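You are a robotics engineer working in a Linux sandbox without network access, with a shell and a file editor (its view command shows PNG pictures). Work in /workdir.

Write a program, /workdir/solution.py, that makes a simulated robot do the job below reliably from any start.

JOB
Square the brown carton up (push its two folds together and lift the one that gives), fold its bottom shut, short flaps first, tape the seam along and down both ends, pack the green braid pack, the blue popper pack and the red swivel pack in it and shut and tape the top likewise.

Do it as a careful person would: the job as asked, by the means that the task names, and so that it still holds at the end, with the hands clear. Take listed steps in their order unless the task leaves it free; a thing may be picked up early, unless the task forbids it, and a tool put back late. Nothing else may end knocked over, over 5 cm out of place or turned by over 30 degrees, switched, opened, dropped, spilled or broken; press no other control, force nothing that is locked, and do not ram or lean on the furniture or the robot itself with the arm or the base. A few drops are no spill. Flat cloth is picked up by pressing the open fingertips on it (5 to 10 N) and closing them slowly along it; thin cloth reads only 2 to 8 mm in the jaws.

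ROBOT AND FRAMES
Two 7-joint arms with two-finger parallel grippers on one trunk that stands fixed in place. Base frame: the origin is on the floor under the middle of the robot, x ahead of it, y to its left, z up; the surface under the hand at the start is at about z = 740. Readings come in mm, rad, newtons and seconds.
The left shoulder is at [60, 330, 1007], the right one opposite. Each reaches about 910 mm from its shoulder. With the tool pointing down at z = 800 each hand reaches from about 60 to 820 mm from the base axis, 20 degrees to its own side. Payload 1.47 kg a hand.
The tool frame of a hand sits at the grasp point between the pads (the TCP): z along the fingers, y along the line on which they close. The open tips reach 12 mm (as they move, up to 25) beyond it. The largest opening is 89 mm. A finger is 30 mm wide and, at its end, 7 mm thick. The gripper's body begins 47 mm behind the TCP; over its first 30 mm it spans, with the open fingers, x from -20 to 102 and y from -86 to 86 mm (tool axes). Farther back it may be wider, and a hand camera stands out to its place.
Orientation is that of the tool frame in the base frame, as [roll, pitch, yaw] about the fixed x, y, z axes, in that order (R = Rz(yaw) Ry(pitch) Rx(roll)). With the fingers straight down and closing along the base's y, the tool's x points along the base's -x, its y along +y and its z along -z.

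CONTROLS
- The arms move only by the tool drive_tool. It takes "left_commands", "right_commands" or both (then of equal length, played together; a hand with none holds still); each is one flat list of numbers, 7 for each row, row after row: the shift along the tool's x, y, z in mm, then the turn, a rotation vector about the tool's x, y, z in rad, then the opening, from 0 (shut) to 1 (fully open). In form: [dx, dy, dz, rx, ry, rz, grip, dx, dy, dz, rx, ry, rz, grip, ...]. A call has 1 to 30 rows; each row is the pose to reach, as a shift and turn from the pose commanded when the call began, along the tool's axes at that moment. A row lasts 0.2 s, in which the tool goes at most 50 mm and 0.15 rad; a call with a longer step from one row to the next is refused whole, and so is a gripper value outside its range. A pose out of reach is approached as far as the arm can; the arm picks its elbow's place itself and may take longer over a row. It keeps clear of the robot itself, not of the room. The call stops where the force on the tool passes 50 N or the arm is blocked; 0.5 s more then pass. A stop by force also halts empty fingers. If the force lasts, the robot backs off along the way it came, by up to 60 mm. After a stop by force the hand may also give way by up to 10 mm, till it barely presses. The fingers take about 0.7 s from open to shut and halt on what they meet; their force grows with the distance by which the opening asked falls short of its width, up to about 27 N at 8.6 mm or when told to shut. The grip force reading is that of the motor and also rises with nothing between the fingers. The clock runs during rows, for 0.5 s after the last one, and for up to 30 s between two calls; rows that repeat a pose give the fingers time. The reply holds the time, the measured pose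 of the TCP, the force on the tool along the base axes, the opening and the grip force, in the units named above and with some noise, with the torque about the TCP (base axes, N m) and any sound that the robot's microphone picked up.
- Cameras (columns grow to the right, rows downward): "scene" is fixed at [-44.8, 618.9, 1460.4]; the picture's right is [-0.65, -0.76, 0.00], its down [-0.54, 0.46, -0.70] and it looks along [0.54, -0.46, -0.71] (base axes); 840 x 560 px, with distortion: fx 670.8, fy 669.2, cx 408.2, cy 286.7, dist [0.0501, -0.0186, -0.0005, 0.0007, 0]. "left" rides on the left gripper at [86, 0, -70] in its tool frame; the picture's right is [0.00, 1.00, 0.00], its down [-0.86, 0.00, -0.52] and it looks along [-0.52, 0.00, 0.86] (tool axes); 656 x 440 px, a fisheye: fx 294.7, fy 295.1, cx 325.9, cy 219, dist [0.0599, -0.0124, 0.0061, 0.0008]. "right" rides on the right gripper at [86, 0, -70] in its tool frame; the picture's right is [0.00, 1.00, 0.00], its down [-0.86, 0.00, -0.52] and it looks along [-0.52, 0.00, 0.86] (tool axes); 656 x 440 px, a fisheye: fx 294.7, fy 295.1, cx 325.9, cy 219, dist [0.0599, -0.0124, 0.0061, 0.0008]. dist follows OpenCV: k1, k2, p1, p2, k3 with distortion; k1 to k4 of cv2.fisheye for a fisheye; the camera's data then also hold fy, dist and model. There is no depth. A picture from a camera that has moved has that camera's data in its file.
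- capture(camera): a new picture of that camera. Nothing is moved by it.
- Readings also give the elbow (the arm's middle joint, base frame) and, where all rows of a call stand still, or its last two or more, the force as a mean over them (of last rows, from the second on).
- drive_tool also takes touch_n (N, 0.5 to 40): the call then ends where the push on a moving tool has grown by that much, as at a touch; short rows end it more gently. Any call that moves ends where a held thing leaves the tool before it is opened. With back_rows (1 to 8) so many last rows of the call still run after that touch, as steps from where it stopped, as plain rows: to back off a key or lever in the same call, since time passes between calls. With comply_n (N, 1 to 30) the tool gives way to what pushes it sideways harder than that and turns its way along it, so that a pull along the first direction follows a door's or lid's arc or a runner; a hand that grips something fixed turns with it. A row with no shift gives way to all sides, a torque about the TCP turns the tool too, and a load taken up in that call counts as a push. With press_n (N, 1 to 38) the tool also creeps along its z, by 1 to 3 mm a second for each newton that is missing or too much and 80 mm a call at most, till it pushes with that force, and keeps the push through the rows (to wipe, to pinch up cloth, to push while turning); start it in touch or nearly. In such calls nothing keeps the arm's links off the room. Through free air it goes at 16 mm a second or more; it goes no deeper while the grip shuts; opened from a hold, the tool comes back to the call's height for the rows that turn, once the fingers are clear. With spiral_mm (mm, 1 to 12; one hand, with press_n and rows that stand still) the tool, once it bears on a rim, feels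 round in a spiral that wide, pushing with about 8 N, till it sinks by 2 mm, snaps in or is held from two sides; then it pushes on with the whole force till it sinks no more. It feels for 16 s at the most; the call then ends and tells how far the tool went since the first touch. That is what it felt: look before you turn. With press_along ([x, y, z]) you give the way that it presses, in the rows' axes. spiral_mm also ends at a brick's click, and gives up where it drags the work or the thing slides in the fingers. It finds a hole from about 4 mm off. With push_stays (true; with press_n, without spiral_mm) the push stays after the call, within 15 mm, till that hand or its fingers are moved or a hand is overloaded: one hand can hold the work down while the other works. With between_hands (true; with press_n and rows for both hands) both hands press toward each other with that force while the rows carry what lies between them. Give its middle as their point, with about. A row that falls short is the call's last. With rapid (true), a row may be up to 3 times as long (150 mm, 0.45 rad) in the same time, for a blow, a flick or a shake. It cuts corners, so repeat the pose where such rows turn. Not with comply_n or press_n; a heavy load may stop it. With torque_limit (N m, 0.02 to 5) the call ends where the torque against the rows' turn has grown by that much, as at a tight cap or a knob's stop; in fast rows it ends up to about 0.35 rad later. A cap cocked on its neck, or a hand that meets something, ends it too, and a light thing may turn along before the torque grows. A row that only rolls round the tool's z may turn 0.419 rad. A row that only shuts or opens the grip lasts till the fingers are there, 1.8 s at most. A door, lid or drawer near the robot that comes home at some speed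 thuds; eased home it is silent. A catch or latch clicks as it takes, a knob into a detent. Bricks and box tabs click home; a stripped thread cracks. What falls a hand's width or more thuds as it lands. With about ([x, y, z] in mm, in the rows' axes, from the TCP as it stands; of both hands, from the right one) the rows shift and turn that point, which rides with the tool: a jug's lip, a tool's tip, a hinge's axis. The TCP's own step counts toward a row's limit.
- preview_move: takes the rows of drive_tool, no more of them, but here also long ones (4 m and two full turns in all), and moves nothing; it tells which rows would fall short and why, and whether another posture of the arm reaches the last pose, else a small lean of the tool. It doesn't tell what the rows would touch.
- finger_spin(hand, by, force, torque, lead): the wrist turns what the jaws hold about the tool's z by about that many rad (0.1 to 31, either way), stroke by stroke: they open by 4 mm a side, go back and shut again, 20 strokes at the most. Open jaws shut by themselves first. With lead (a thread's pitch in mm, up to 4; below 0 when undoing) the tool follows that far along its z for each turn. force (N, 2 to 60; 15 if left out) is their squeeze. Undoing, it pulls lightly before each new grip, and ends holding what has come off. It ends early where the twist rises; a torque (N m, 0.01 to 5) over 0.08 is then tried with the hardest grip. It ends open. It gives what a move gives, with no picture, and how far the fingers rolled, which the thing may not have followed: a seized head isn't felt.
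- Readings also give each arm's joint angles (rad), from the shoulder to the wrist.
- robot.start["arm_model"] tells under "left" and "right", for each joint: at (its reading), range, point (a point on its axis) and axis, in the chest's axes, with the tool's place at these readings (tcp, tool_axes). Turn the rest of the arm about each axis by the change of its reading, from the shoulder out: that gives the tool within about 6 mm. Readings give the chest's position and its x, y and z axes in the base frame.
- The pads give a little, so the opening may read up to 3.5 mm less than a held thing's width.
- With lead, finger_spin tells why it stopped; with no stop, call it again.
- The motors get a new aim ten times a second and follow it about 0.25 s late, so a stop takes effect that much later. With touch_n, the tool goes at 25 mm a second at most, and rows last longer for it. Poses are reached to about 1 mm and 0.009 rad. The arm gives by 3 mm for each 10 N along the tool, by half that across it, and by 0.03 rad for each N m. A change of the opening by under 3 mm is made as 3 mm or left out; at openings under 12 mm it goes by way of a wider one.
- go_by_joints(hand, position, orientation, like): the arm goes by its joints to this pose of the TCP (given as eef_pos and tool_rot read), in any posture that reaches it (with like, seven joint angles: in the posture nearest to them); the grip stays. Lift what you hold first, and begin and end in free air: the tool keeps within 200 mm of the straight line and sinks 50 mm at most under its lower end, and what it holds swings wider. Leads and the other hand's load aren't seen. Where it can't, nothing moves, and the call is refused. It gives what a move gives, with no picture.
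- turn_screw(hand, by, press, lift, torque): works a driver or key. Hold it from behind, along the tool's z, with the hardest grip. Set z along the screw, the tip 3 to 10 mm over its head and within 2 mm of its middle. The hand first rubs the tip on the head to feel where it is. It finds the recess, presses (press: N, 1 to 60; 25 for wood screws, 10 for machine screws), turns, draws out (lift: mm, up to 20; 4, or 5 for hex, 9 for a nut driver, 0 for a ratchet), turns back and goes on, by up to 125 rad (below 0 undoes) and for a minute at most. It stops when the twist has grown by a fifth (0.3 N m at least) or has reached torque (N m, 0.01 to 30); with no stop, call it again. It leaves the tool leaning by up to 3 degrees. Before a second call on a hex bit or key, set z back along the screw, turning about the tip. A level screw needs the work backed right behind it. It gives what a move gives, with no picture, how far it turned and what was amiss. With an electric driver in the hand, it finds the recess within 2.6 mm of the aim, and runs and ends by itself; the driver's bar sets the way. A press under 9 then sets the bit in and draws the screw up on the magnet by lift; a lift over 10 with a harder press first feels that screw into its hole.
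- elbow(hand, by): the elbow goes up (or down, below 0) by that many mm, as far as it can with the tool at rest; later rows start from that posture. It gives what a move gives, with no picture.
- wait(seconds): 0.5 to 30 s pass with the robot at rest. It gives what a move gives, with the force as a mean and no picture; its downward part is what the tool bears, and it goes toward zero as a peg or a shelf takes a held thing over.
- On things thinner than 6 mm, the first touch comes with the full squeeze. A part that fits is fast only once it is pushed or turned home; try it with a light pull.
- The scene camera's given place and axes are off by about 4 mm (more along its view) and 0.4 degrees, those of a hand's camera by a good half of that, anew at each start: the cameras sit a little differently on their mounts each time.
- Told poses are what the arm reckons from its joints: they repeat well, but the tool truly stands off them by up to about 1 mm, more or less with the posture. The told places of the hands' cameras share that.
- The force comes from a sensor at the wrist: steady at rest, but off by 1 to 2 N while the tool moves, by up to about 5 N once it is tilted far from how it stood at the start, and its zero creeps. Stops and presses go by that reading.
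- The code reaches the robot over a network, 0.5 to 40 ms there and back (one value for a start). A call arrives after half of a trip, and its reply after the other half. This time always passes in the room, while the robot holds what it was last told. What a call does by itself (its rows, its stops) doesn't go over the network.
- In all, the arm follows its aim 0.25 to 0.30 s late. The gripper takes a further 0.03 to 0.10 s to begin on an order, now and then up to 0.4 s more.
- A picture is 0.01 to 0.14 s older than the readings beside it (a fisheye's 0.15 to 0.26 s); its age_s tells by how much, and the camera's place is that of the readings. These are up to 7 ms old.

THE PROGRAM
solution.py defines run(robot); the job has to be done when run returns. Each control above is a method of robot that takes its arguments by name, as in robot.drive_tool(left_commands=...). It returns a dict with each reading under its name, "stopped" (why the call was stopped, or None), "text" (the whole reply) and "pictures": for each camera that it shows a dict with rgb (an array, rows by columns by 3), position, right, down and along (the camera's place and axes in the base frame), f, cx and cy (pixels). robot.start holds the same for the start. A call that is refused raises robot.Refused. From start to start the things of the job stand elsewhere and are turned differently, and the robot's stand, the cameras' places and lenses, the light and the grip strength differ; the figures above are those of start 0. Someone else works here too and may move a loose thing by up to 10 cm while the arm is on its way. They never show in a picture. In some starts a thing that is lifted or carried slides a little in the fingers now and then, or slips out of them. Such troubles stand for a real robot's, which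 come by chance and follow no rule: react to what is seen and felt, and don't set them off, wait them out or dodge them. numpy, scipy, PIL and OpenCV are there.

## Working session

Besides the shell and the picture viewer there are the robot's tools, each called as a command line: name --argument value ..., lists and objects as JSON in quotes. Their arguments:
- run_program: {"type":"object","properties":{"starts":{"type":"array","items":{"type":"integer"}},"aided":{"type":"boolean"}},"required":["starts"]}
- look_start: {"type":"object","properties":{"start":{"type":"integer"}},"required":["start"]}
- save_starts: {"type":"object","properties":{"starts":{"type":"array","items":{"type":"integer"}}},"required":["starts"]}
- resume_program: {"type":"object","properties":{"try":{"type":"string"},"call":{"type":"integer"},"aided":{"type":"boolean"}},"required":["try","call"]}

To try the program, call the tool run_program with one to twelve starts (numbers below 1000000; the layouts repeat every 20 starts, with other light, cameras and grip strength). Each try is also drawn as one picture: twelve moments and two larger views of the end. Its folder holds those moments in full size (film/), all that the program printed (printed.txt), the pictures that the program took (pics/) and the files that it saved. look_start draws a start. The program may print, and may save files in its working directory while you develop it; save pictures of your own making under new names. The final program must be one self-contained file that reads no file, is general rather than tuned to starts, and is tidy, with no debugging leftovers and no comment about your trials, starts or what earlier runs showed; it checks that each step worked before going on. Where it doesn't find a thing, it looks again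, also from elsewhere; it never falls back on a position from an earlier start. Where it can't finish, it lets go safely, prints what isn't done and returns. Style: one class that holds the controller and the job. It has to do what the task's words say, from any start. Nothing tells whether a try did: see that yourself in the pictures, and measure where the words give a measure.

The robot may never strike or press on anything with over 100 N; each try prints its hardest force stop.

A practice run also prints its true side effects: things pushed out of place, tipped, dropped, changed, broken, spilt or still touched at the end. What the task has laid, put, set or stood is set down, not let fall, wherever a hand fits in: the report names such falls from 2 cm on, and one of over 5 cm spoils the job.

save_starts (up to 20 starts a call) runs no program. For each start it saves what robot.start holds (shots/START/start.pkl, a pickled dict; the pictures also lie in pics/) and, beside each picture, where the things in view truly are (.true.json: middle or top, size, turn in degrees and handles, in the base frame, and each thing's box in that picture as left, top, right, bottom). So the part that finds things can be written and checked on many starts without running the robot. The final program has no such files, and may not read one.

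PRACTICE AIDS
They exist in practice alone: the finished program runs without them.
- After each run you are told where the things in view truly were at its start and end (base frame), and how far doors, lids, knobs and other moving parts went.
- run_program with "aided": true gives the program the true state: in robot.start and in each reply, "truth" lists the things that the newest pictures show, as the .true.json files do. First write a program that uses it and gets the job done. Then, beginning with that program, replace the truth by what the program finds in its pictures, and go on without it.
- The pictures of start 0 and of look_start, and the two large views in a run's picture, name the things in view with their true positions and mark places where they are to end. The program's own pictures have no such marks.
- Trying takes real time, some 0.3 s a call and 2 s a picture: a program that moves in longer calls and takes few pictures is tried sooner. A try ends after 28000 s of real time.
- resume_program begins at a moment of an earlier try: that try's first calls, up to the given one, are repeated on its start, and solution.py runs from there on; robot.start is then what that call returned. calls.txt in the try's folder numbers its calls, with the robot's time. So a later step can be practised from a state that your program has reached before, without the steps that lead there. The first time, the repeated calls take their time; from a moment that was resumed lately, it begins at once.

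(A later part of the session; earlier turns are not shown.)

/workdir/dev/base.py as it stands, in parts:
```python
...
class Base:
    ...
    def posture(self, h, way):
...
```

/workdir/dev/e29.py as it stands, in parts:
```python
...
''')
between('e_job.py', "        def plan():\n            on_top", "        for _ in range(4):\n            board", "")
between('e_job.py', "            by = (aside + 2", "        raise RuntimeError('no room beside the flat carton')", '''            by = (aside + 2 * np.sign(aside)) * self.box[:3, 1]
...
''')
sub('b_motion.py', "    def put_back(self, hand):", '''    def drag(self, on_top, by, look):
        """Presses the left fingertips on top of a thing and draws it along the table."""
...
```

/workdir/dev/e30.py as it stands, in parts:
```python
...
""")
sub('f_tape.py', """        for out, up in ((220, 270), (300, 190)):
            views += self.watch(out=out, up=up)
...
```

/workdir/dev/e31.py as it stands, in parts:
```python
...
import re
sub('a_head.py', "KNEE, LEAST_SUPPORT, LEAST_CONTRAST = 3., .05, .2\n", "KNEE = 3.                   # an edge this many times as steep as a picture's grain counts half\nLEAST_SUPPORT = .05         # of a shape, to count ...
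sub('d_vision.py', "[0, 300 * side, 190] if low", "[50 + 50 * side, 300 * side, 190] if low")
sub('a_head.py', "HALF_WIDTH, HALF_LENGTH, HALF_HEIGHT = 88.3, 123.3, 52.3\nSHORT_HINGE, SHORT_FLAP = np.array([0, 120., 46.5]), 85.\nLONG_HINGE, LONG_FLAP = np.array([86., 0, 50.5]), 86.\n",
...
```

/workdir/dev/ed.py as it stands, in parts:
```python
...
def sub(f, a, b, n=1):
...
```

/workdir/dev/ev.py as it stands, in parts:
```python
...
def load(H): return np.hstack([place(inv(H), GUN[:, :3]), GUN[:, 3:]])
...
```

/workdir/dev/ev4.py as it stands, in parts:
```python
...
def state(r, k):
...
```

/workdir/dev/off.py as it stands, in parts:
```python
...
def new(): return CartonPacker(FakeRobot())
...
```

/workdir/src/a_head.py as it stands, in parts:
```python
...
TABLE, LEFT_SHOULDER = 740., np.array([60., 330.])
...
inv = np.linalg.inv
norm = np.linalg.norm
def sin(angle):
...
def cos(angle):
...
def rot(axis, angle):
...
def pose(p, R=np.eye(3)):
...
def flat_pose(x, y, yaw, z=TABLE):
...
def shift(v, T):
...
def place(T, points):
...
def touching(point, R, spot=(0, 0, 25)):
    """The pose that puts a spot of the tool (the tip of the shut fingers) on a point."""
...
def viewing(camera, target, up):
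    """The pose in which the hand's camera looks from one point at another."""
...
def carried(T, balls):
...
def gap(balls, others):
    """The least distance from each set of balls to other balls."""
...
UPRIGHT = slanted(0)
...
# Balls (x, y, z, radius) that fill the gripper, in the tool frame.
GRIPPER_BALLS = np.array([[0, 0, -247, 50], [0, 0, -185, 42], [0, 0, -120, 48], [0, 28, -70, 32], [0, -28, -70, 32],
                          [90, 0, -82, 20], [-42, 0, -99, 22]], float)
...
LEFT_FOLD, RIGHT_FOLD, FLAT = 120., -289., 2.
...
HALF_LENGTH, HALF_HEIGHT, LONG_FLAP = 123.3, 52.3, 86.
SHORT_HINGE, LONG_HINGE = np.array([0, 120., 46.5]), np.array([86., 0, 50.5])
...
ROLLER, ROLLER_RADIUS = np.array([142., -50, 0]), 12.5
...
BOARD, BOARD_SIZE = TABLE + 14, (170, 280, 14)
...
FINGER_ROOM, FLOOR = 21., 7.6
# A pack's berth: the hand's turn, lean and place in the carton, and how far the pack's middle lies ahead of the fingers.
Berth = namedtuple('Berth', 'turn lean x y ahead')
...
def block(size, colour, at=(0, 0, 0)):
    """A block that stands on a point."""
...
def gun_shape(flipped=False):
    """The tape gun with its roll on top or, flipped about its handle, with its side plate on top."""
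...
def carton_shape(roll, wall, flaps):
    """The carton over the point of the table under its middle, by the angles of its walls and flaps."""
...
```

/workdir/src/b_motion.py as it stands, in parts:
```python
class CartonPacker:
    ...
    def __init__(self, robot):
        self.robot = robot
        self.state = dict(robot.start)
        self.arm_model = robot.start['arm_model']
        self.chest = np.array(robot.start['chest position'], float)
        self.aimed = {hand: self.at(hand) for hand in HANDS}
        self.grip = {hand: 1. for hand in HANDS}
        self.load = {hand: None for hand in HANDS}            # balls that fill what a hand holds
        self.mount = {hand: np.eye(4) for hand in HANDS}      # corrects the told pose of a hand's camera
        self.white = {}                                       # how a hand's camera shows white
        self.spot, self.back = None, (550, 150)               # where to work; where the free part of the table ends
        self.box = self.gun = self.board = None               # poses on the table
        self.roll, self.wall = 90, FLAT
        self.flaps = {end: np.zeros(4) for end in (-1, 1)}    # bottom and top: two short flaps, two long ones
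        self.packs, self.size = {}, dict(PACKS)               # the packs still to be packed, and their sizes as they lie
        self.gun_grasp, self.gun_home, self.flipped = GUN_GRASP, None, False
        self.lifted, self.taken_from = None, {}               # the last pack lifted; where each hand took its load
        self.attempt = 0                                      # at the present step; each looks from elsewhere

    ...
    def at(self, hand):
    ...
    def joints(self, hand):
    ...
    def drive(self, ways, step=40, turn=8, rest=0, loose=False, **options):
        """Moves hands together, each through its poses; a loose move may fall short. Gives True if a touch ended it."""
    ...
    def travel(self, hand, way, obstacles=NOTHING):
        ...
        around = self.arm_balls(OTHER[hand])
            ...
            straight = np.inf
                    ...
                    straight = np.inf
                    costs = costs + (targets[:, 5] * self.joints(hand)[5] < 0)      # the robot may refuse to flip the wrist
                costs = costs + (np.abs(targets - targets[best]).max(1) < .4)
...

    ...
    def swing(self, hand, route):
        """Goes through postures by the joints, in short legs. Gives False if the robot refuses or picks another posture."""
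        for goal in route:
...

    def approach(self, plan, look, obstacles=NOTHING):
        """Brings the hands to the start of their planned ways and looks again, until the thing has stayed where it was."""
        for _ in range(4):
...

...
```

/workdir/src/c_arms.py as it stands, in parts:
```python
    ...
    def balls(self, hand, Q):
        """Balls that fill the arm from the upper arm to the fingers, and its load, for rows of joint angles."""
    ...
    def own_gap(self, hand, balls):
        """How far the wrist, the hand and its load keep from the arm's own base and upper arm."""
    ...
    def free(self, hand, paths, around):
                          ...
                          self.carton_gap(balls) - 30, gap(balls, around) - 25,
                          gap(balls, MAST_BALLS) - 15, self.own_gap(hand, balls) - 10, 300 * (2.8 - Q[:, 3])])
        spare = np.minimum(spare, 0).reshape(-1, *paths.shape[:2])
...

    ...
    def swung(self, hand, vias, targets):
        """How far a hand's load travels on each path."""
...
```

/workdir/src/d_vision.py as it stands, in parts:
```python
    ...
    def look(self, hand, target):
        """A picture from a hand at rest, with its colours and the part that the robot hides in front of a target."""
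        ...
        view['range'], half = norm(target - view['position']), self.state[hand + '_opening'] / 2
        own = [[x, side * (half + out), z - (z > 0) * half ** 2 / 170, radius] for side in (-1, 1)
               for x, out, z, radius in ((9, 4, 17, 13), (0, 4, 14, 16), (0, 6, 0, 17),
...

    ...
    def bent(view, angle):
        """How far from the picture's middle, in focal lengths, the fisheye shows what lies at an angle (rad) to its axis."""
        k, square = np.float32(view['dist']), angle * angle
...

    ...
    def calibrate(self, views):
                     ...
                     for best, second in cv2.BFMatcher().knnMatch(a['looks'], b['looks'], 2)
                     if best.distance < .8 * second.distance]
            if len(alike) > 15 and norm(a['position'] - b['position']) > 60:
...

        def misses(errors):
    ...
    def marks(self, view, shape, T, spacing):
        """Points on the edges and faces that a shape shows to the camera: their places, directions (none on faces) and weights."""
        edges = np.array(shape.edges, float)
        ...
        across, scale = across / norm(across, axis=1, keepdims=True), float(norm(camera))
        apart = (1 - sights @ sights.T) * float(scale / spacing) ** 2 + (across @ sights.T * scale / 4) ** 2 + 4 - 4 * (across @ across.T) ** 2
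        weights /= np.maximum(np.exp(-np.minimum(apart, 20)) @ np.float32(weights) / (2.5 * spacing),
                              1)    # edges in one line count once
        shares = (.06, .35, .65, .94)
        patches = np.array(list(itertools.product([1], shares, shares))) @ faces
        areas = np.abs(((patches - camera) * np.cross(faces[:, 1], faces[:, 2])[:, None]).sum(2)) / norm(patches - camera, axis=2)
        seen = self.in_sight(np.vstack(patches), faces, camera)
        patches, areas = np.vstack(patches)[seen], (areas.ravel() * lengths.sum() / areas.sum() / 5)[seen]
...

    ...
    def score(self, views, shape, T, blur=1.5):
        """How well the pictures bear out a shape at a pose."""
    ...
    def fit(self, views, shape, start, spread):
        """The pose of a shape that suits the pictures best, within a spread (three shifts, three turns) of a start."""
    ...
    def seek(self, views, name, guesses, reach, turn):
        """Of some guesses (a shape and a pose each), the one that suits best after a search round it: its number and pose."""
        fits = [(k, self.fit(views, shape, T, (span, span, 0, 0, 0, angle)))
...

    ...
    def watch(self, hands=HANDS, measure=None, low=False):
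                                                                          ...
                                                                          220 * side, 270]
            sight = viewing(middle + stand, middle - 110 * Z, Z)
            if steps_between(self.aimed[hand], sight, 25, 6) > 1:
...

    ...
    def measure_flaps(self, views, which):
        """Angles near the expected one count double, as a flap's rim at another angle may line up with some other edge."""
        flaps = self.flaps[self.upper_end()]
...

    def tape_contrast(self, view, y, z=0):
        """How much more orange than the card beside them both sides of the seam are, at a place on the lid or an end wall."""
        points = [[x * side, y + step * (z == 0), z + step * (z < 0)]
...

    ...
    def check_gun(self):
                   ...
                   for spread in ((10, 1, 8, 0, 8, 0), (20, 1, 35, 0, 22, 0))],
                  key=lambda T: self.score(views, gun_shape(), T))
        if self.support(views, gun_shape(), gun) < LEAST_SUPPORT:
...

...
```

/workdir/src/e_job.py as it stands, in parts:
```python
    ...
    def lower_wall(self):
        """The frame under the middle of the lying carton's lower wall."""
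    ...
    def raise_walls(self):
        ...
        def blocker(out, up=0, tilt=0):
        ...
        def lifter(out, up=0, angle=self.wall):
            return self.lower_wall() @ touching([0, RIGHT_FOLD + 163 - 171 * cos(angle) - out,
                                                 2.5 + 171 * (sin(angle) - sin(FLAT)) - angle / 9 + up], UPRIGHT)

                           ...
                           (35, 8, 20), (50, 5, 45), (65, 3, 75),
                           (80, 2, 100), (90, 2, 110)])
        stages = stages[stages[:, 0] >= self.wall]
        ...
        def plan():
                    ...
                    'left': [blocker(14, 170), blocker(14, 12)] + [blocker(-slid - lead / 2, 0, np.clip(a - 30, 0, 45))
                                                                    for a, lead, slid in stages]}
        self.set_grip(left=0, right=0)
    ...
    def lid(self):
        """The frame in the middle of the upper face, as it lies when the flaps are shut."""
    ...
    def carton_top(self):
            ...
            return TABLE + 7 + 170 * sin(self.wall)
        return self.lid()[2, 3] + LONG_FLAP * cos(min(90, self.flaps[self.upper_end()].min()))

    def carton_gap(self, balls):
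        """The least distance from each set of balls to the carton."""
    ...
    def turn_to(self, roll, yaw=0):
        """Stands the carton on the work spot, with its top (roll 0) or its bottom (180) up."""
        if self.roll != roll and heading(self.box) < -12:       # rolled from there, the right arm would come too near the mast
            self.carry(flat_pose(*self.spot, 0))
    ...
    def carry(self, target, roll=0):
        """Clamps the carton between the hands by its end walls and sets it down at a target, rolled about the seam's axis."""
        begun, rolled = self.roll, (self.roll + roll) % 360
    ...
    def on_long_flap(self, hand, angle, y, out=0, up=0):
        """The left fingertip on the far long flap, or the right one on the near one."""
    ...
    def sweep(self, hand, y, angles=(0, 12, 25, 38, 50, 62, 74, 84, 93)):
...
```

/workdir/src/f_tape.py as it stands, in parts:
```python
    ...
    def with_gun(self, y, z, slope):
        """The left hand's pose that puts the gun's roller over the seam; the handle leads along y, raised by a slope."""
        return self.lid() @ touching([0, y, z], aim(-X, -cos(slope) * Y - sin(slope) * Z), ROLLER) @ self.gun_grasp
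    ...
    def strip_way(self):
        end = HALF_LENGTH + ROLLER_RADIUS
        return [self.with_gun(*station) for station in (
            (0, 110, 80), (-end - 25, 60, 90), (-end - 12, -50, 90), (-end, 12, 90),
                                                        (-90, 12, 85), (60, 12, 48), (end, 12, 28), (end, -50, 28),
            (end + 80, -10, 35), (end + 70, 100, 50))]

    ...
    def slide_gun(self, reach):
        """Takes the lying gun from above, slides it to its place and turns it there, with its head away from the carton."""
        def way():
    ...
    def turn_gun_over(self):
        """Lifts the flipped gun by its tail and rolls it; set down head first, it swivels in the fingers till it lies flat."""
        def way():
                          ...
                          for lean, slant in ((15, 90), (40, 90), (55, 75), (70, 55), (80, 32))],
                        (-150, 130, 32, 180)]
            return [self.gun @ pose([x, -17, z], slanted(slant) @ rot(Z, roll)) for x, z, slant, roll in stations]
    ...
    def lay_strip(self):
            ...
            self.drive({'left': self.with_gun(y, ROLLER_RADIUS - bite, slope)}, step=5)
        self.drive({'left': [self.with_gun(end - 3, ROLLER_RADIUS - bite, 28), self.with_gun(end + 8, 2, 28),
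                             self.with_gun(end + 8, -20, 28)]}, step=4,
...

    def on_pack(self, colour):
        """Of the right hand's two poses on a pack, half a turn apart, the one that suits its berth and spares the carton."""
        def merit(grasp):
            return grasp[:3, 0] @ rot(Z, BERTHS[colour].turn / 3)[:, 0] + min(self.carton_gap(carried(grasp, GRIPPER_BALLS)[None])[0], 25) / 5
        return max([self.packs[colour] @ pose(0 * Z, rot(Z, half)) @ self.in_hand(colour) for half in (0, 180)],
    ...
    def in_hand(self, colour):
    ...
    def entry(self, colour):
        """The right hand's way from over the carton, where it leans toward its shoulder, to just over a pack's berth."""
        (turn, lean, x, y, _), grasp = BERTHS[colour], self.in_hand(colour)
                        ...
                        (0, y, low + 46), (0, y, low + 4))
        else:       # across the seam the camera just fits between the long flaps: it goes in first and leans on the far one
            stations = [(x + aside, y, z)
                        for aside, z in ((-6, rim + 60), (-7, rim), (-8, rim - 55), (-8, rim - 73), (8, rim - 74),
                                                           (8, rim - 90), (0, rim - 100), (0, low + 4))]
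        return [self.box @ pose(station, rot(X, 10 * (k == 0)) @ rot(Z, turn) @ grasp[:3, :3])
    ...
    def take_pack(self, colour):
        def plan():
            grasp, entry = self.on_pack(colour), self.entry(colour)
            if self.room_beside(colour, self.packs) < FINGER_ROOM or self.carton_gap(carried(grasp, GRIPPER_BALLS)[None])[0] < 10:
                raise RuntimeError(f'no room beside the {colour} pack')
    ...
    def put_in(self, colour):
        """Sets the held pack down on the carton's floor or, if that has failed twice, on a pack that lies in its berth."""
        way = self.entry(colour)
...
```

```bash
cd /workdir/dev; cat > e32.py <<'EOF'
from ed import *
R = [('a_head.py', "# A pack's berth: the hand's turn, lean and place in the carton, and how far the pack's middle lies ahead of the fingers.", "# A pack's berth: the hand's turn, lean and place in the carton, and how far the pack's middle is ahead of the fingers."),
('b_motion.py', "# the packs still to be packed, and their sizes as they lie", "# the packs yet to be packed; their sizes as they lie"),
('b_motion.py', "costs = costs + (targets[:, 5] * self.joints(hand)[5] < 0)      # the robot may refuse to flip the wrist", "costs = costs + (targets[:, 5] * self.joints(hand)[5] < 0)      # it may refuse to flip the wrist"),
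('b_motion.py', "Gives False if the robot refuses or picks another posture.", "Gives False if the robot doesn't follow them."),
('b_motion.py', "and looks again, until the thing has stayed where it was.", "and looks again, until the thing stays in place."),
('d_vision.py', "How far from the picture's middle, in focal lengths, the fisheye shows what lies at an angle (rad) to its axis.", "How far from its middle, in focal lengths, the fisheye shows what lies at an angle (rad) to its axis."),
('d_vision.py', "Points on the edges and faces that a shape shows to the camera: their places, directions (none on faces) and weights.", "Points on the visible edges and faces of a shape: their places, directions (none on faces) and weights."),
('d_vision.py', "        apart = (1 - sights @ sights.T) * float(scale / spacing) ** 2 + (across @ sights.T * scale / 4) ** 2 + 4 - 4 * (across @ across.T) ** 2\n", "        apart = (1 - sights @ sights.T) * float(scale / spacing) ** 2 + (across @ sights.T * scale / 4) ** 2\n        apart += 4 - 4 * (across @ across.T) ** 2\n"),
('d_vision.py', "        areas = np.abs(((patches - camera) * np.cross(faces[:, 1], faces[:, 2])[:, None]).sum(2)) / norm(patches - camera, axis=2)\n", "        normals = np.cross(faces[:, 1], faces[:, 2])[:, None]\n        areas = np.abs(((patches - camera) * normals).sum(2)) / norm(patches - camera, axis=2)\n"),
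('d_vision.py', "Of some guesses (a shape and a pose each), the one that suits best after a search round it: its number and pose.", "Searches round some guesses (a shape and a pose each). Gives the number and pose of the best."),
('d_vision.py', "as a flap's rim at another angle may line up with some other edge.", "as a flap's rim at another may line up with some edge."),
('d_vision.py', "How much more orange than the card beside them both sides of the seam are, at a place on the lid or an end wall.", "How much more orange than the card both sides of the seam are, at a place on the lid or an end wall."),
('e_job.py', "       # rolled from there, the right arm would come too near the mast", "       # a roll from there brings the right arm near the mast"),
('e_job.py', "Clamps the carton between the hands by its end walls and sets it down at a target, rolled about the seam's axis.", "Clamps the carton by its end walls and sets it down at a target, rolled about the seam's axis."),
('f_tape.py', "The left hand's pose that puts the gun's roller over the seam; the handle leads along y, raised by a slope.", "The left hand's pose with the gun's roller over the seam; the handle leads along y, raised by a slope."),
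('f_tape.py', "Takes the lying gun from above, slides it to its place and turns it there, with its head away from the carton.", "Takes the lying gun from above, slides it to its place and turns it there, head away from the carton."),
('f_tape.py', "set down head first, it swivels in the fingers till it lies flat.", "set down head first, it swivels till it lies flat."),
('f_tape.py', "Of the right hand's two poses on a pack, half a turn apart, the one that suits its berth and spares the carton.", "Of the two grasps on a pack, half a turn apart, the one that suits its berth and spares the carton."),
('f_tape.py', "min(self.carton_gap(carried(grasp, GRIPPER_BALLS)[None])[0], 25) / 5", "min(self.gripper_gap(grasp), 25) / 5"),
('f_tape.py', "self.carton_gap(carried(grasp, GRIPPER_BALLS)[None])[0] < 10", "self.gripper_gap(grasp) < 10"),
('f_tape.py', "    def on_pack(self, colour):", "    def gripper_gap(self, grasp):\n        return self.carton_gap(carried(grasp, GRIPPER_BALLS)[None])[0]\n\n    def on_pack(self, colour):"),
('f_tape.py', "The right hand's way from over the carton, where it leans toward its shoulder, to just over a pack's berth.", "The right hand's way from over the carton, where it leans toward its shoulder, down to a pack's berth."),
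('f_tape.py', "       # across the seam the camera just fits between the long flaps: it goes in first and leans on the far one", "       # the camera just fits between the long flaps: it goes in first and leans on the far one"),
('f_tape.py', "Sets the held pack down on the carton's floor or, if that has failed twice, on a pack that lies in its berth.", "Sets the held pack on the carton's floor or, if that has failed twice, on a pack that lies in its berth.")]
for f, a, b in R: sub(f, a, b)
EOF
python3 e32.py; python3 wrap.py; cd ..; diff -U0 src_bak55 src -x mk.py -x __pycache__ | grep -E '^\+' | grep -v '"""' | cut -c2- | head -170
```

```text
++ src/a_head.py	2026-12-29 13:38:35.755020855 +0000
    return (norm(balls[:, :, None, :3] - others[..., :3], axis=3) - balls[:, :, None, 3]
            - others[..., 3]).min((1, 2), initial=999)
MAST_BALLS = np.array([[-100, 0, z, 35] for z in range(800, 1500, 70)] + [[-80, 0, 1540, 60], [-10, 0, 1530, 60]],
                      float)
GUN_BALLS = np.array([[142, -50, 0, 26], [100, -30, 0, 30], [36, 35, 0, 38],
                      [36, -13, 0, 38], [60, 11, 0, 38], [12, 11, 0, 38],
# A pack's berth: the hand's turn, lean and place in the carton, and how far the pack's middle is ahead of the fingers.
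        rings = [edge for radius in (54.5, 37)
                 for edge in circle(36, -45, 22, radius) if edge[0][1] + edge[1][1] < -125]
        return Shape(edges + rings + list(zip(plate, plate[1:] + plate[:1])),
                     faces + [[[19, -77, 22], 34 * X, 17 * Y]], colour)
    walls = ((-front - along, front - along), (front + along, along - front),
             (along - front, -front - along), (front - along, front + along))
++ src/b_motion.py	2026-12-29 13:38:35.755560205 +0000
        self.packs, self.size = {}, dict(PACKS)               # the packs yet to be packed; their sizes as they lie
        return pose(self.state[hand + '_eef_pos'],
                    Rotation.from_euler('xyz', self.state[hand + '_tool_rot']).as_matrix())
            commands = {hand + '_commands': [v for row in rows[:30] for v in self.row(hand, row[i])]
                        for i, hand in enumerate(hands)}
            if 'left the tool' not in stop or any(self.load[hand] is not None and hand + ' hand' in stop
                                                  for hand in hands):
            return self.drive({hand: [row[i] for row in rows] for i, hand in enumerate(hands)},
                              step, turn, 0, loose, **options)
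        self.drive({hand: self.aimed[hand]}, rest=8, press_n=force,
                   press_along=(-self.aimed[hand][2, :3]).tolist(), push_stays=True)
                best = np.argmin(costs + .06 * np.abs(targets - self.joints(hand)).sum(1)
                                 + self.swung(hand, targets, targets) / 500)
                    costs = costs + (targets[:, 5] * self.joints(hand)[5] < 0)      # it may refuse to flip the wrist
        way = self.approach(lambda: {'left': [shift(v, on_top())
                                              for v in (160 * Z, 15 * Z, by + 15 * Z, by + 160 * Z)]}, look)['left']
++ src/c_arms.py	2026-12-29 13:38:35.756098215 +0000
            error = np.hstack([(T[:3, 3] - p) / 300,
                               Rotation.from_matrix(T[:3, :3] @ R.transpose(0, 2, 1)).as_rotvec()])
        cost += np.maximum(1200 - balls[:, 2, 2],
                           0) / 300 + np.maximum(TABLE + 150 - (balls[:, :8, 2] - balls[:, :8, 3]).min(1), 0) / 40
        for distance, margin in ((mast, 50), (self.own_gap(hand, balls), 30),
                                 (gap(balls[:, :10], others), 70), (gap(balls[:, 10:], others), 12)):
        seeds = np.random.default_rng(0).uniform([-2, -1.2, -2, .8, -2.6, -1.2, -2.6],
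                                                 [2, 1.2, 2, 2.6, 2.6, 2.4, 2.6], (150, 7))
        behind = np.maximum.reduce([self.back[0] + .3 * (z - TABLE) - x,
                                    np.abs(y - self.back[1]) - 290, z - 1040]) - radius
        spare = np.array([(z - radius).min(1) - TABLE - 85, behind.min(1), aside.min(1),
                          self.carton_gap(balls) - 30, gap(balls, around) - 25,
        return np.concatenate([np.linspace(self.joints(hand), vias, 36, axis=1),
                               np.linspace(vias, targets, 24, axis=1)], 1)
        aside = np.random.default_rng(attempt).normal(0, 1, (599, 7)) * np.linspace(.1 + .1 * attempt,
                                                                                    1.3, 599)[:, None]
++ src/d_vision.py	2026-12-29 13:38:35.756792895 +0000
               for x, out, z, radius in ((9, 4, 17, 13), (0, 4, 14, 16), (0, 6, 0, 17),
                                         (0, 9, -18, 20), (0, 17, -42, 24))]
            spots, view['looks'] = sift.detectAndCompute(cv2.cvtColor(view['rgb'], cv2.COLOR_RGB2GRAY),
                                                         view['clear'].astype(np.uint8))
            alike = [(best.queryIdx, best.trainIdx)
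                     for best, second in cv2.BFMatcher().knnMatch(a['looks'], b['looks'], 2)
                A = A @ a['camera'][:3, :3].T
                B = B @ b['camera'][:3, :3].T
                base = unit((b['camera'] - a['camera'])[:3, 3])
            errors = least_squares(lambda errors: np.append(misses(errors)[fair] / scale, errors),
                                   errors, loss='cauchy').x
            view['evidence'][blur] = colour, np.pad(np.float16(maps * view['clear'][..., None]),
                                                    ((1, 1), (1, 1), (0, 0)))
        near = np.einsum('fij,fj->fi', into, camera - faces[:, 0])
        far = np.einsum('fij,pfj->pfi', into, points[:, None] - faces[:, 0])
        through = near[:, :2] + (far[..., :2] - near[:, :2]) * (near[:, 2] / np.where(behind, near[:, 2] - far[..., 2],
                                                                                      1))[..., None]
        edges = np.array(shape.edges, float)
        faces = np.array(shape.faces, float)
        camera = place(inv(T), view['camera'][:3, 3])
        owner = np.repeat(np.arange(len(edges)), counts)
        share = np.concatenate([(np.arange(n) + .5) / n for n in counts])
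        apart = (1 - sights @ sights.T) * float(scale / spacing) ** 2 + (across @ sights.T * scale / 4) ** 2
        apart += 4 - 4 * (across @ across.T) ** 2
        weights /= np.maximum(np.exp(-np.minimum(apart, 20)) @ np.float32(weights) / (2.5 * spacing),
                              1)    # edges in one line count once
        normals = np.cross(faces[:, 1], faces[:, 2])[:, None]
        areas = np.abs(((patches - camera) * normals).sum(2)) / norm(patches - camera, axis=2)
        return maps[np.clip(v + 1.5, 0, len(maps) - 1).astype(int),
                    np.clip(u + 1.5, 0, maps.shape[1] - 1).astype(int), layer] * weights
            distinct = order[np.sort(np.unique(np.rint(tries[order] / per_mm / blur / 2),
                                               return_index=True, axis=0)[1])]
            sights += [([360 + aside, y + 60 * side, 1250], [560, y + 60 * side, TABLE], X),
                       ([480, y + aside * side, 1300], [500, y, TABLE], X)]
        self.box = self.seek(views, 'carton', [(carton_shape(90, FLAT, self.flaps), flat_pose(510, 150, 0))],
                             220, 45)[1]
            self.packs[colour] = self.seek(views[:2], colour + ' pack',
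                                           [(block(size, colour), flat_pose(500, -200, 0, BOARD))], 250, 90)[1]
        self.spot = np.array([max(edge + 122, min(x - 10, 450)), min(max(100, beside_board), y + 20)])
        self.back = (x + 150, y)
        best, self.box = self.seek(views, 'carton',
                                   [(carton_shape(*state, self.flaps), self.box) for state in states], 220, 45)
            stand = [50 + 50 * side, 300 * side, 190] if low else turn @ [-30 - 50 * (self.attempt % 2),
                                                                          220 * side, 270]
        guesses = [(wall, self.box @ pose(85 * (cos(wall) - cos(self.wall)) * Y))
                   for wall in np.arange(max(self.wall - 20, FLAT), self.wall + 20)]
        self.wall, self.box = max(guesses, key=lambda guess: self.score(views, carton_shape(90, guess[0], self.flaps),
                                                                        guess[1]))
        self.gun = self.seek([self.look('left', known[:3, 3])], 'tape gun',
                             [(gun_shape(self.flipped), known)], 110, 40)[1]
        gun = max([self.fit(views, gun_shape(), known, spread)
                   for spread in ((10, 1, 8, 0, 8, 0), (20, 1, 35, 0, 22, 0))],
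++ src/e_job.py	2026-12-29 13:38:35.757641335 +0000
            board = place(inv(self.lower_wall()), outline(self.board, BOARD_SIZE))
            gun = carried(inv(self.lower_wall()) @ self.gun, GUN_BALLS)
            return self.lower_wall() @ touching([0, LEFT_FOLD + 8 - tilt / 12 + out, 1.5 + tilt / 12 + up],
                                                rot(X, -tilt) @ UPRIGHT)
        stages = np.array([(2, 8, 0), (6, 16, 0), (10, 22, 0), (15, 18, 3), (25, 12, 10),
                           (35, 8, 20), (50, 5, 45), (65, 3, 75),
            return {'right': [lifter(9, 170), lifter(9, 12)] + [lifter(slid - lead / 2, 0, a)
                                                                for a, lead, slid in stages],
        if self.roll != roll and heading(self.box) < -12:       # a roll from there brings the right arm near the mast
            stations = ((0, clear, 70, -25), (0, first, 22), (0, high, 0), (.5, high, 0),
                        (1, high, 0), (1, last, 0), (1, 280, 65, -20))
            point = rot(X, side * angle) @ [0, 2 * side, along] + [0, side * (SHORT_HINGE[1] + out),
                                                                   SHORT_HINGE[2] - HALF_HEIGHT + up]
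            return {hand: [finger(hand, 0, 25, 70), finger(hand, begin, 14)] + [finger(hand, a) for a in angles]
                    for hand in HANDS}
        point = rot(Y, -side * angle) @ [2 * side, 0, along] + [side * (LONG_HINGE[0] + 15 + out),
                                                                y, LONG_HINGE[2] - HALF_HEIGHT + 4 + up]
        self.drive({'left': [*self.sweep('left', 85, (75, 60, 45, 30)), self.on_long_flap('left', 30, 130, 0, 70)]},
                   step=10)
                    'right': [self.on_long_flap('right', 0, -50, 25, 70),
                              self.on_long_flap('right', 0, 0, 12), *self.sweep('right', 0)]}
++ src/f_tape.py	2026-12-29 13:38:35.758460855 +0000
        return [self.with_gun(y, z, 55)
                for y, z in ((40, 100), (5, 25), (5, ROLLER_RADIUS), (100, ROLLER_RADIUS), (170, 100))]
            (0, 110, 80), (-end - 25, 60, 90), (-end - 12, -50, 90), (-end, 12, 90),
                                                        (-90, 12, 85), (60, 12, 48), (end, 12, 28), (end, -50, 28),
            self.drag(lambda: touching(place(self.gun, [20, -20, 29]), aim(unit(out) - Z, Z), (-15, 0, 25)),
                      -80 * unit(out), self.find_gun)
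            stations = [(-125, 130, 35, 0), (-125, 2, 35, 0),
                        *[(-60, 320, 35, -roll) for roll in (0, 60, 120, 180)], (60, 290, 90, 180),
                        *[(150 - 275 * sin(lean), 275 * cos(lean) - 29, slant, 180)
                          for lean, slant in ((15, 90), (40, 90), (55, 75), (70, 55), (80, 32))],
            ends = [max(self.tape_contrast(view, SIDE[hand] * HALF_LENGTH, -30)
                        for view in views if view['hand'] == hand) for hand in HANDS]
                             self.with_gun(end + 8, -20, 28)]}, step=4,
                   rest=1)     # pressed higher up, it would catch on the wall's rim
    def gripper_gap(self, grasp):
        return self.carton_gap(carried(grasp, GRIPPER_BALLS)[None])[0]

            return grasp[:3, 0] @ rot(Z, BERTHS[colour].turn / 3)[:, 0] + min(self.gripper_gap(grasp), 25) / 5
        return max([self.packs[colour] @ pose(0 * Z, rot(Z, half)) @ self.in_hand(colour) for half in (0, 180)],
                   key=merit)
            return {'right': [self.packs[colour] @ shift([0, y, z], grasp)
                              for y, z in ((0, 130), (0, 0), (by, 0), (by, 130))]}
        return touching([-berth.ahead * length / PACKS[colour][0], 0, height - 15],
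                        rot(Y, berth.lean) @ UPRIGHT, (0, 0, 22))
            stations = ((0, .7 * y, rim + 60), (0, .7 * y, rim), (0, .7 * y, low + 50),
                        (0, y, low + 46), (0, y, low + 4))
        else:       # the camera just fits between the long flaps: it goes in first and leans on the far one
            stations = [(x + aside, y, z)
                        for aside, z in ((-6, rim + 60), (-7, rim), (-8, rim - 55), (-8, rim - 73), (8, rim - 74),
        return [self.box @ pose(station, rot(X, 10 * (k == 0)) @ rot(Z, turn) @ grasp[:3, :3])
                for k, station in enumerate(stations)]
            if self.room_beside(colour, self.packs) < FINGER_ROOM or self.gripper_gap(grasp) < 10:
            return {'right': [shift(130 * Z, grasp), grasp, shift(220 * Z, grasp),
                              shift(15 * Z, entry[0]), entry[1], entry[-1]]}
        self.load['right'] = carried(inv(self.in_hand(colour)),
                                     np.array([[x, 0, 15, 26] for x in (26 - length / 2, length / 2 - 26)]))
        if self.drive({'right': way[1:]}, step=5,
                      touch_n=6) and (self.at('right') - way[-1])[2, 3] > (10 if self.attempt < 2 else 40):
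        self.drive({'right': [shift((way[1] - self.aimed['right'])[2, 3] * Z, self.aimed['right']), way[0]]},
                   step=12, loose=True)
        return max(np.count_nonzero(self.sample(view, self.coloured(view, colour) * view['clear'], inside))
                   for view in views) > 12
```

```bash
cd /workdir/dev; cat > e33.py <<'EOF'
from ed import *
def rep(f, a, z, new):
    """replaces whole lines, from the one with a to the one with z"""
    s = open(f).read(); assert s.count(a) == 1, (f, a, s.count(a)); i = s.index(a); j = s.index(z, i)
    open(f, 'w').write(s[:s.rfind('\n', 0, i) + 1] + new.lstrip('\n') + s[s.index('\n', j) + 1:])
rep('a_head.py', "return (norm(balls[:, :, None, :3]", "initial=999", '''
    apart = norm(balls[:, :, None, :3] - others[..., :3], axis=3)
    return (apart - balls[:, :, None, 3] - others[..., 3]).min((1, 2), initial=999)
''')
rep('a_head.py', "MAST_BALLS = ", " float)", '''
MAST_BALLS = np.array([[-100., 0, z, 35] for z in range(800, 1500, 70)] + [[-80, 0, 1540, 60], [-10, 0, 1530, 60]])
''')
rep('a_head.py', "GUN_BALLS = ", " float)", '''
GUN_BALLS = np.array([[142., -50, 0, 26], [100, -30, 0, 30], [36, 35, 0, 38], [36, -13, 0, 38], [60, 11, 0, 38],
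                      [12, 11, 0, 38], [-50, -17, 0, 20], [-95, -17, 0, 20], [-138, -17, 0, 20]])
''')
rep('a_head.py', "GRIPPER_BALLS = ", " float)", '''
GRIPPER_BALLS = np.array([[0., 0, -247, 50], [0, 0, -185, 42], [0, 0, -120, 48], [0, 28, -70, 32], [0, -28, -70, 32],
                          [90, 0, -82, 20], [-42, 0, -99, 22]])
''')
rep('b_motion.py', "return pose(self.state[hand + '_eef_pos'],", "as_matrix())", '''
        R = Rotation.from_euler('xyz', self.state[hand + '_tool_rot']).as_matrix()
        return pose(self.state[hand + '_eef_pos'], R)
''')
rep('b_motion.py', "if 'left the tool' not in stop", "for hand in hands):", '''
            dropped = any(self.load[hand] is not None and hand + ' hand' in stop for hand in hands)
            if dropped or 'left the tool' not in stop:      # an empty hand that lifts off a thing may be stopped too
''')
rep('b_motion.py', "best = np.argmin(costs + .06", "/ 500)", '''
                effort = .06 * np.abs(targets - self.joints(hand)).sum(1) + self.swung(hand, targets, targets) / 500
                best = np.argmin(costs + effort)
''')
rep('b_motion.py', "way = self.approach(lambda: {'left': [shift(v, on_top())", "look)['left']", '''
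        stations = (160 * Z, 15 * Z, by + 15 * Z, by + 160 * Z)
        way = self.approach(lambda: {'left': [shift(v, on_top()) for v in stations]}, look)['left']
''')
rep('c_arms.py', "error = np.hstack([(T[:3, 3] - p)", "as_rotvec()])", '''
            turn = Rotation.from_matrix(T[:3, :3] @ R.transpose(0, 2, 1)).as_rotvec()
            error = np.hstack([(T[:3, 3] - p) / 300, turn])
''')
rep('c_arms.py', "cost += np.maximum(1200", "/ 40", '''
        cost += np.maximum(1200 - balls[:, 2, 2], 0) / 300
        cost += np.maximum(TABLE + 150 - (balls[:, :8, 2] - balls[:, :8, 3]).min(1), 0) / 40
''')
rep('c_arms.py', "behind = np.maximum.reduce", "300 * (2.8", '''
        behind = np.maximum.reduce([self.back[0] + .3 * (z - TABLE) - x, np.abs(y - self.back[1]) - 290, z - 1040])
        aside = np.minimum.reduce([800 - np.abs(y), x + 200, 1650 - z])
        spare = [(z - radius).min(1) - TABLE - 85, (behind - radius).min(1), aside.min(1), self.carton_gap(balls) - 30,
                 gap(balls, around) - 25, gap(balls, MAST_BALLS) - 15, self.own_gap(hand, balls) - 10,
                 300 * (2.8 - Q[:, 3])]
''')
rep('c_arms.py', "aside = np.random.default_rng(attempt)", "1.3, 599)", '''
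        aside = np.random.default_rng(attempt).normal(0, np.linspace(.1 + .1 * attempt, 1.3, 599)[:, None], (599, 7))
''')
rep('d_vision.py', "own = [[x, side * (half + out)", "(0, 17, -42, 24))]", '''
        finger = ((9, 4, 17, 13), (0, 4, 14, 16), (0, 6, 0, 17), (0, 9, -18, 20), (0, 17, -42, 24))
        own = [[x, side * (half + out), z - (z > 0) * half ** 2 / 170, radius]
               for side in (-1, 1) for x, out, z, radius in finger]
''')
rep('d_vision.py', "spots, view['looks'] = sift", "np.uint8))", '''
            grey = cv2.cvtColor(view['rgb'], cv2.COLOR_RGB2GRAY)
            spots, view['looks'] = sift.detectAndCompute(grey, view['clear'].astype(np.uint8))
''')
rep('d_vision.py', "alike = [(best.queryIdx", "second.distance]", '''
            matches = cv2.BFMatcher().knnMatch(a['looks'], b['looks'], 2)
            alike = [(best.queryIdx, best.trainIdx) for best, second in matches if best.distance < .8 * second.distance]
''')
rep('d_vision.py', "errors = least_squares(", "loss='cauchy').x", '''
            errors = least_squares(lambda e: np.append(misses(e)[fair] / scale, e), errors, loss='cauchy').x
''')
rep('d_vision.py', "view['evidence'][blur] = colour", "(0, 0)))", '''
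            maps = np.float16(maps * view['clear'][..., None])
            view['evidence'][blur] = colour, np.pad(maps, ((1, 1), (1, 1), (0, 0)))
''')
rep('d_vision.py', "through = near[:, :2]", "1))[..., None]", '''
        share = near[:, 2] / np.where(behind, near[:, 2] - far[..., 2], 1)
        through = near[:, :2] + (far[..., :2] - near[:, :2]) * share[..., None]
''')
rep('d_vision.py', "weights /= np.maximum(", "count once", '''
        crowd = np.exp(-np.minimum(apart, 20)) @ np.float32(weights) / (2.5 * spacing)
        weights /= np.maximum(crowd, 1)     # edges in one line count once
''')
rep('d_vision.py', "return maps[np.clip(v + 1.5", "* weights", '''
        rows, columns = np.clip(v + 1.5, 0, len(maps) - 1), np.clip(u + 1.5, 0, maps.shape[1] - 1)
        return maps[rows.astype(int), columns.astype(int), layer] * weights
''')
rep('d_vision.py', "distinct = order[", "axis=0)[1])]", '''
            cells = np.rint(tries[order] / per_mm / blur / 2)
            distinct = order[np.sort(np.unique(cells, return_index=True, axis=0)[1])]
''')
rep('d_vision.py', "self.box = self.seek(views, 'carton', [(carton_shape(90, FLAT", "220, 45)[1]", '''
        flat = carton_shape(90, FLAT, self.flaps)
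        self.box = self.seek(views, 'carton', [(flat, flat_pose(510, 150, 0))], 220, 45)[1]
''')
rep('d_vision.py', "self.packs[colour] = self.seek(views[:2], colour", "250, 90)[1]", '''
            guess = block(size, colour), flat_pose(500, -200, 0, BOARD)
            self.packs[colour] = self.seek(views[:2], colour + ' pack', [guess], 250, 90)[1]
''')
rep('d_vision.py', "best, self.box = self.seek(views, 'carton',", "220, 45)", '''
        guesses = [(carton_shape(*state, self.flaps), self.box) for state in states]
        best, self.box = self.seek(views, 'carton', guesses, 220, 45)
''')
rep('d_vision.py', "stand = [50 + 50 * side", "sight = viewing(", '''
            high = turn @ [-30 - 50 * (self.attempt % 2), 220 * side, 270]
            sight = viewing(middle + ([50 + 50 * side, 300 * side, 190] if low else high), middle - 110 * Z, Z)
''')
rep('d_vision.py', "self.wall, self.box = max(guesses", "guess[1]))", '''
        scores = [self.score(views, carton_shape(90, wall, self.flaps), T) for wall, T in guesses]
        self.wall, self.box = guesses[np.argmax(scores)]
''')
rep('d_vision.py', "self.gun = self.seek([self.look('left'", "110, 40)[1]", '''
        views = [self.look('left', known[:3, 3])]
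        self.gun = self.seek(views, 'tape gun', [(gun_shape(self.flipped), known)], 110, 40)[1]
''')
rep('d_vision.py', "gun = max([self.fit(views, gun_shape()", "key=lambda T", '''
        fits = [self.fit(views, gun_shape(), known, spread) for spread in ((10, 1, 8, 0, 8, 0), (20, 1, 35, 0, 22, 0))]
        gun = max(fits, key=lambda T: self.score(views, gun_shape(), T))
''')
rep('e_job.py', "return self.lower_wall() @ touching([0, LEFT_FOLD", "- angle / 9 + up]", '''
            point = [0, LEFT_FOLD + 8 - tilt / 12 + out, 1.5 + tilt / 12 + up]
            return self.lower_wall() @ touching(point, rot(X, -tilt) @ UPRIGHT)

        def lifter(out, up=0, angle=self.wall):
            point = [0, RIGHT_FOLD + 163 - 171 * cos(angle) - out, 2.5 + 171 * (sin(angle) - sin(FLAT)) - angle / 9 + up]
            return self.lower_wall() @ touching(point, UPRIGHT)
'''.replace("            point = [0, RIGHT_FOLD + 163 - 171 * cos(angle) - out, 2.5 + 171 * (sin(angle) - sin(FLAT)) - angle / 9 + up]\n            return self.lower_wall() @ touching(point, UPRIGHT)", "            height = 2.5 + 171 * (sin(angle) - sin(FLAT)) - angle / 9 + up\n            return self.lower_wall() @ touching([0, RIGHT_FOLD + 163 - 171 * cos(angle) - out, height], UPRIGHT)"))
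rep('e_job.py', "stages = np.array([(2, 8, 0)", "(90, 2, 110)", '''
        stages = np.array([(2, 8, 0), (6, 16, 0), (10, 22, 0), (15, 18, 3), (25, 12, 10),
                           (35, 8, 20), (50, 5, 45), (65, 3, 75), (80, 2, 100), (90, 2, 110)])
''')
rep('e_job.py', "return {'right': [lifter(9, 170)", "for a, lead, slid in stages]}", '''
            lifting = [lifter(slid - lead / 2, 0, angle) for angle, lead, slid in stages]
            blocking = [blocker(-slid - lead / 2, 0, np.clip(angle - 30, 0, 45)) for angle, lead, slid in stages]
            return {'right': [lifter(9, 170), lifter(9, 12), *lifting],
                    'left': [blocker(14, 170), blocker(14, 12), *blocking]}
''')
rep('e_job.py', "point = rot(X, side * angle)", "return self.lid()", '''
            hinge = [0, side * (SHORT_HINGE[1] + out), SHORT_HINGE[2] - HALF_HEIGHT + up]
            return self.lid() @ touching(rot(X, side * angle) @ [0, 2 * side, along] + hinge, R, (edge, 0, 25))
''')
rep('e_job.py', "point = rot(Y, -side * angle)", "HALF_HEIGHT + 4 + up]", '''
        hinge = [side * (LONG_HINGE[0] + 15 + out), y, LONG_HINGE[2] - HALF_HEIGHT + 4 + up]
        point = rot(Y, -side * angle) @ [2 * side, 0, along] + hinge
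''')
rep('e_job.py', "self.drive({'left': [*self.sweep('left', 85, (75", "step=10)", '''
        back = [*self.sweep('left', 85, (75, 60, 45, 30)), self.on_long_flap('left', 30, 130, 0, 70)]
        self.drive({'left': back}, step=10)
''')
rep('f_tape.py', "return [self.with_gun(y, z, 55)", "(170, 100))]", '''
        stations = ((40, 100), (5, 25), (5, ROLLER_RADIUS), (100, ROLLER_RADIUS), (170, 100))
        return [self.with_gun(y, z, 55) for y, z in stations]
''')
rep('f_tape.py', "return [self.with_gun(*station) for station in (", "(end + 70, 100, 50))]", '''
        stations = ((0, 110, 80), (-end - 25, 60, 90), (-end - 12, -50, 90), (-end, 12, 90), (-90, 12, 85),
                    (60, 12, 48), (end, 12, 28), (end, -50, 28), (end + 80, -10, 35), (end + 70, 100, 50))
        return [self.with_gun(*station) for station in stations]
''')
rep('f_tape.py', "stations = [(-125, 130, 35, 0)", "(-150, 130, 32, 180)]", '''
            rolling = [(-60, 320, 35, -roll) for roll in (0, 60, 120, 180)]
            laying = [(150 - 275 * sin(lean), 275 * cos(lean) - 29, slant, 180)
                      for lean, slant in ((15, 90), (40, 90), (55, 75), (70, 55), (80, 32))]
            stations = [(-125, 130, 35, 0), (-125, 2, 35, 0), *rolling, (60, 290, 90, 180), *laying, (-150, 130, 32, 180)]
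'''.replace("(60, 290, 90, 180), *laying,", "(60, 290, 90, 180),\n                        *laying,"))
rep('f_tape.py', "self.drive({'left': [self.with_gun(end - 3", "wall's rim", '''
        # The roller goes round the rim without pressing, or it would catch there.
        self.drive({'left': [self.with_gun(end - 3, ROLLER_RADIUS - bite, 28), self.with_gun(end + 8, 2, 28),
                             self.with_gun(end + 8, -20, 28)]}, step=4, rest=1)
''')
rep('f_tape.py', "return max([self.packs[colour] @ pose(0 * Z", "key=merit)", '''
        grasps = [self.packs[colour] @ pose(0 * Z, rot(Z, half)) @ self.in_hand(colour) for half in (0, 180)]
        return max(grasps, key=merit)
''')
rep('f_tape.py', "stations = [(x + aside, y, z)", "(0, low + 4))]", '''
            stations = [(x + aside, y, z) for aside, z in (
                (-6, rim + 60), (-7, rim), (-8, rim - 55), (-8, rim - 73), (8, rim - 74), (8, rim - 90),
                (0, rim - 100), (0, low + 4))]
''')
rep('f_tape.py', "self.load['right'] = carried(", "length / 2 - 26)]))", '''
        ends = np.array([[x, 0, 15, 26] for x in (26 - length / 2, length / 2 - 26)])
        self.load['right'] = carried(inv(self.in_hand(colour)), ends)
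''')
rep('f_tape.py', "if self.drive({'right': way[1:]}, step=5,", "else 40):", '''
        touched = self.drive({'right': way[1:]}, step=5, touch_n=6)
        if touched and (self.at('right') - way[-1])[2, 3] > (10 if self.attempt < 2 else 40):
''')
rep('f_tape.py', "self.drive({'right': [shift((way[1] - self.aimed", "loose=True)", '''
        out = shift((way[1] - self.aimed['right'])[2, 3] * Z, self.aimed['right'])
        self.drive({'right': [out, way[0]]}, step=12, loose=True)
''')
EOF
python3 e33.py && python3 wrap.py; export OMP_NUM_THREADS=1; (timeout 560 python3 kin.py 3 12 18 | sed 's/| 8:fold\/fold_short_flaps left cost 3..//' | cut -c1-250) & timeout 500 python3 s1.py 52s35 | tail -2; timeout 200 python3 f1.py 52s37; wait; cd ../src; ./mk.py final; wc ../solution.py
```

```text
board 10.9s 373 MB
[450.          83.16440181] :	  787888 kB
52s37 [72, 72] [72, 72] [72, 72] | [53, 50] [54, 51] [54, 51] | [71, 72] [72, 72] [72, 72] | [51, 52] [51, 51] [51, 51]
3 | [436. 100.] | sw | 28 | 3:tape/lay_strip left cost 2.7 
12 | [401. 100.] | sw | 38 | 4:turn_to/carry left cost 3.3 | 4:turn_to/carry left j4 168 
18 | [404. 138.] | sw | 34 | 4:turn_to/carry right mast 10  | 9:tape/lay_strip left cost 2.5
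 1584 10452 85077 ../solution.py
```

```bash
cd /workdir; ls; wc -l solution.py; ls runs | tail -15; free -m; df -h /workdir | tail -1
```

```text
__pycache__
dev
pics
runs
shots
solution.py
src
src_bak52
src_bak55
start0
tmp
1584 solution.py
050_start32
051_start21
052_start23
052_start27
052_start29
052_start31
052_start33
052_start34
052_start35
052_start36
052_start37
052_start38
053_start35
054_start35
055_start23
               total        used        free      shared  buff/cache   available
Mem:            3984         358        3421          13         448        3626
Swap:              0           0           0
/dev/vda        252G  6.0G   76G   8% /
```

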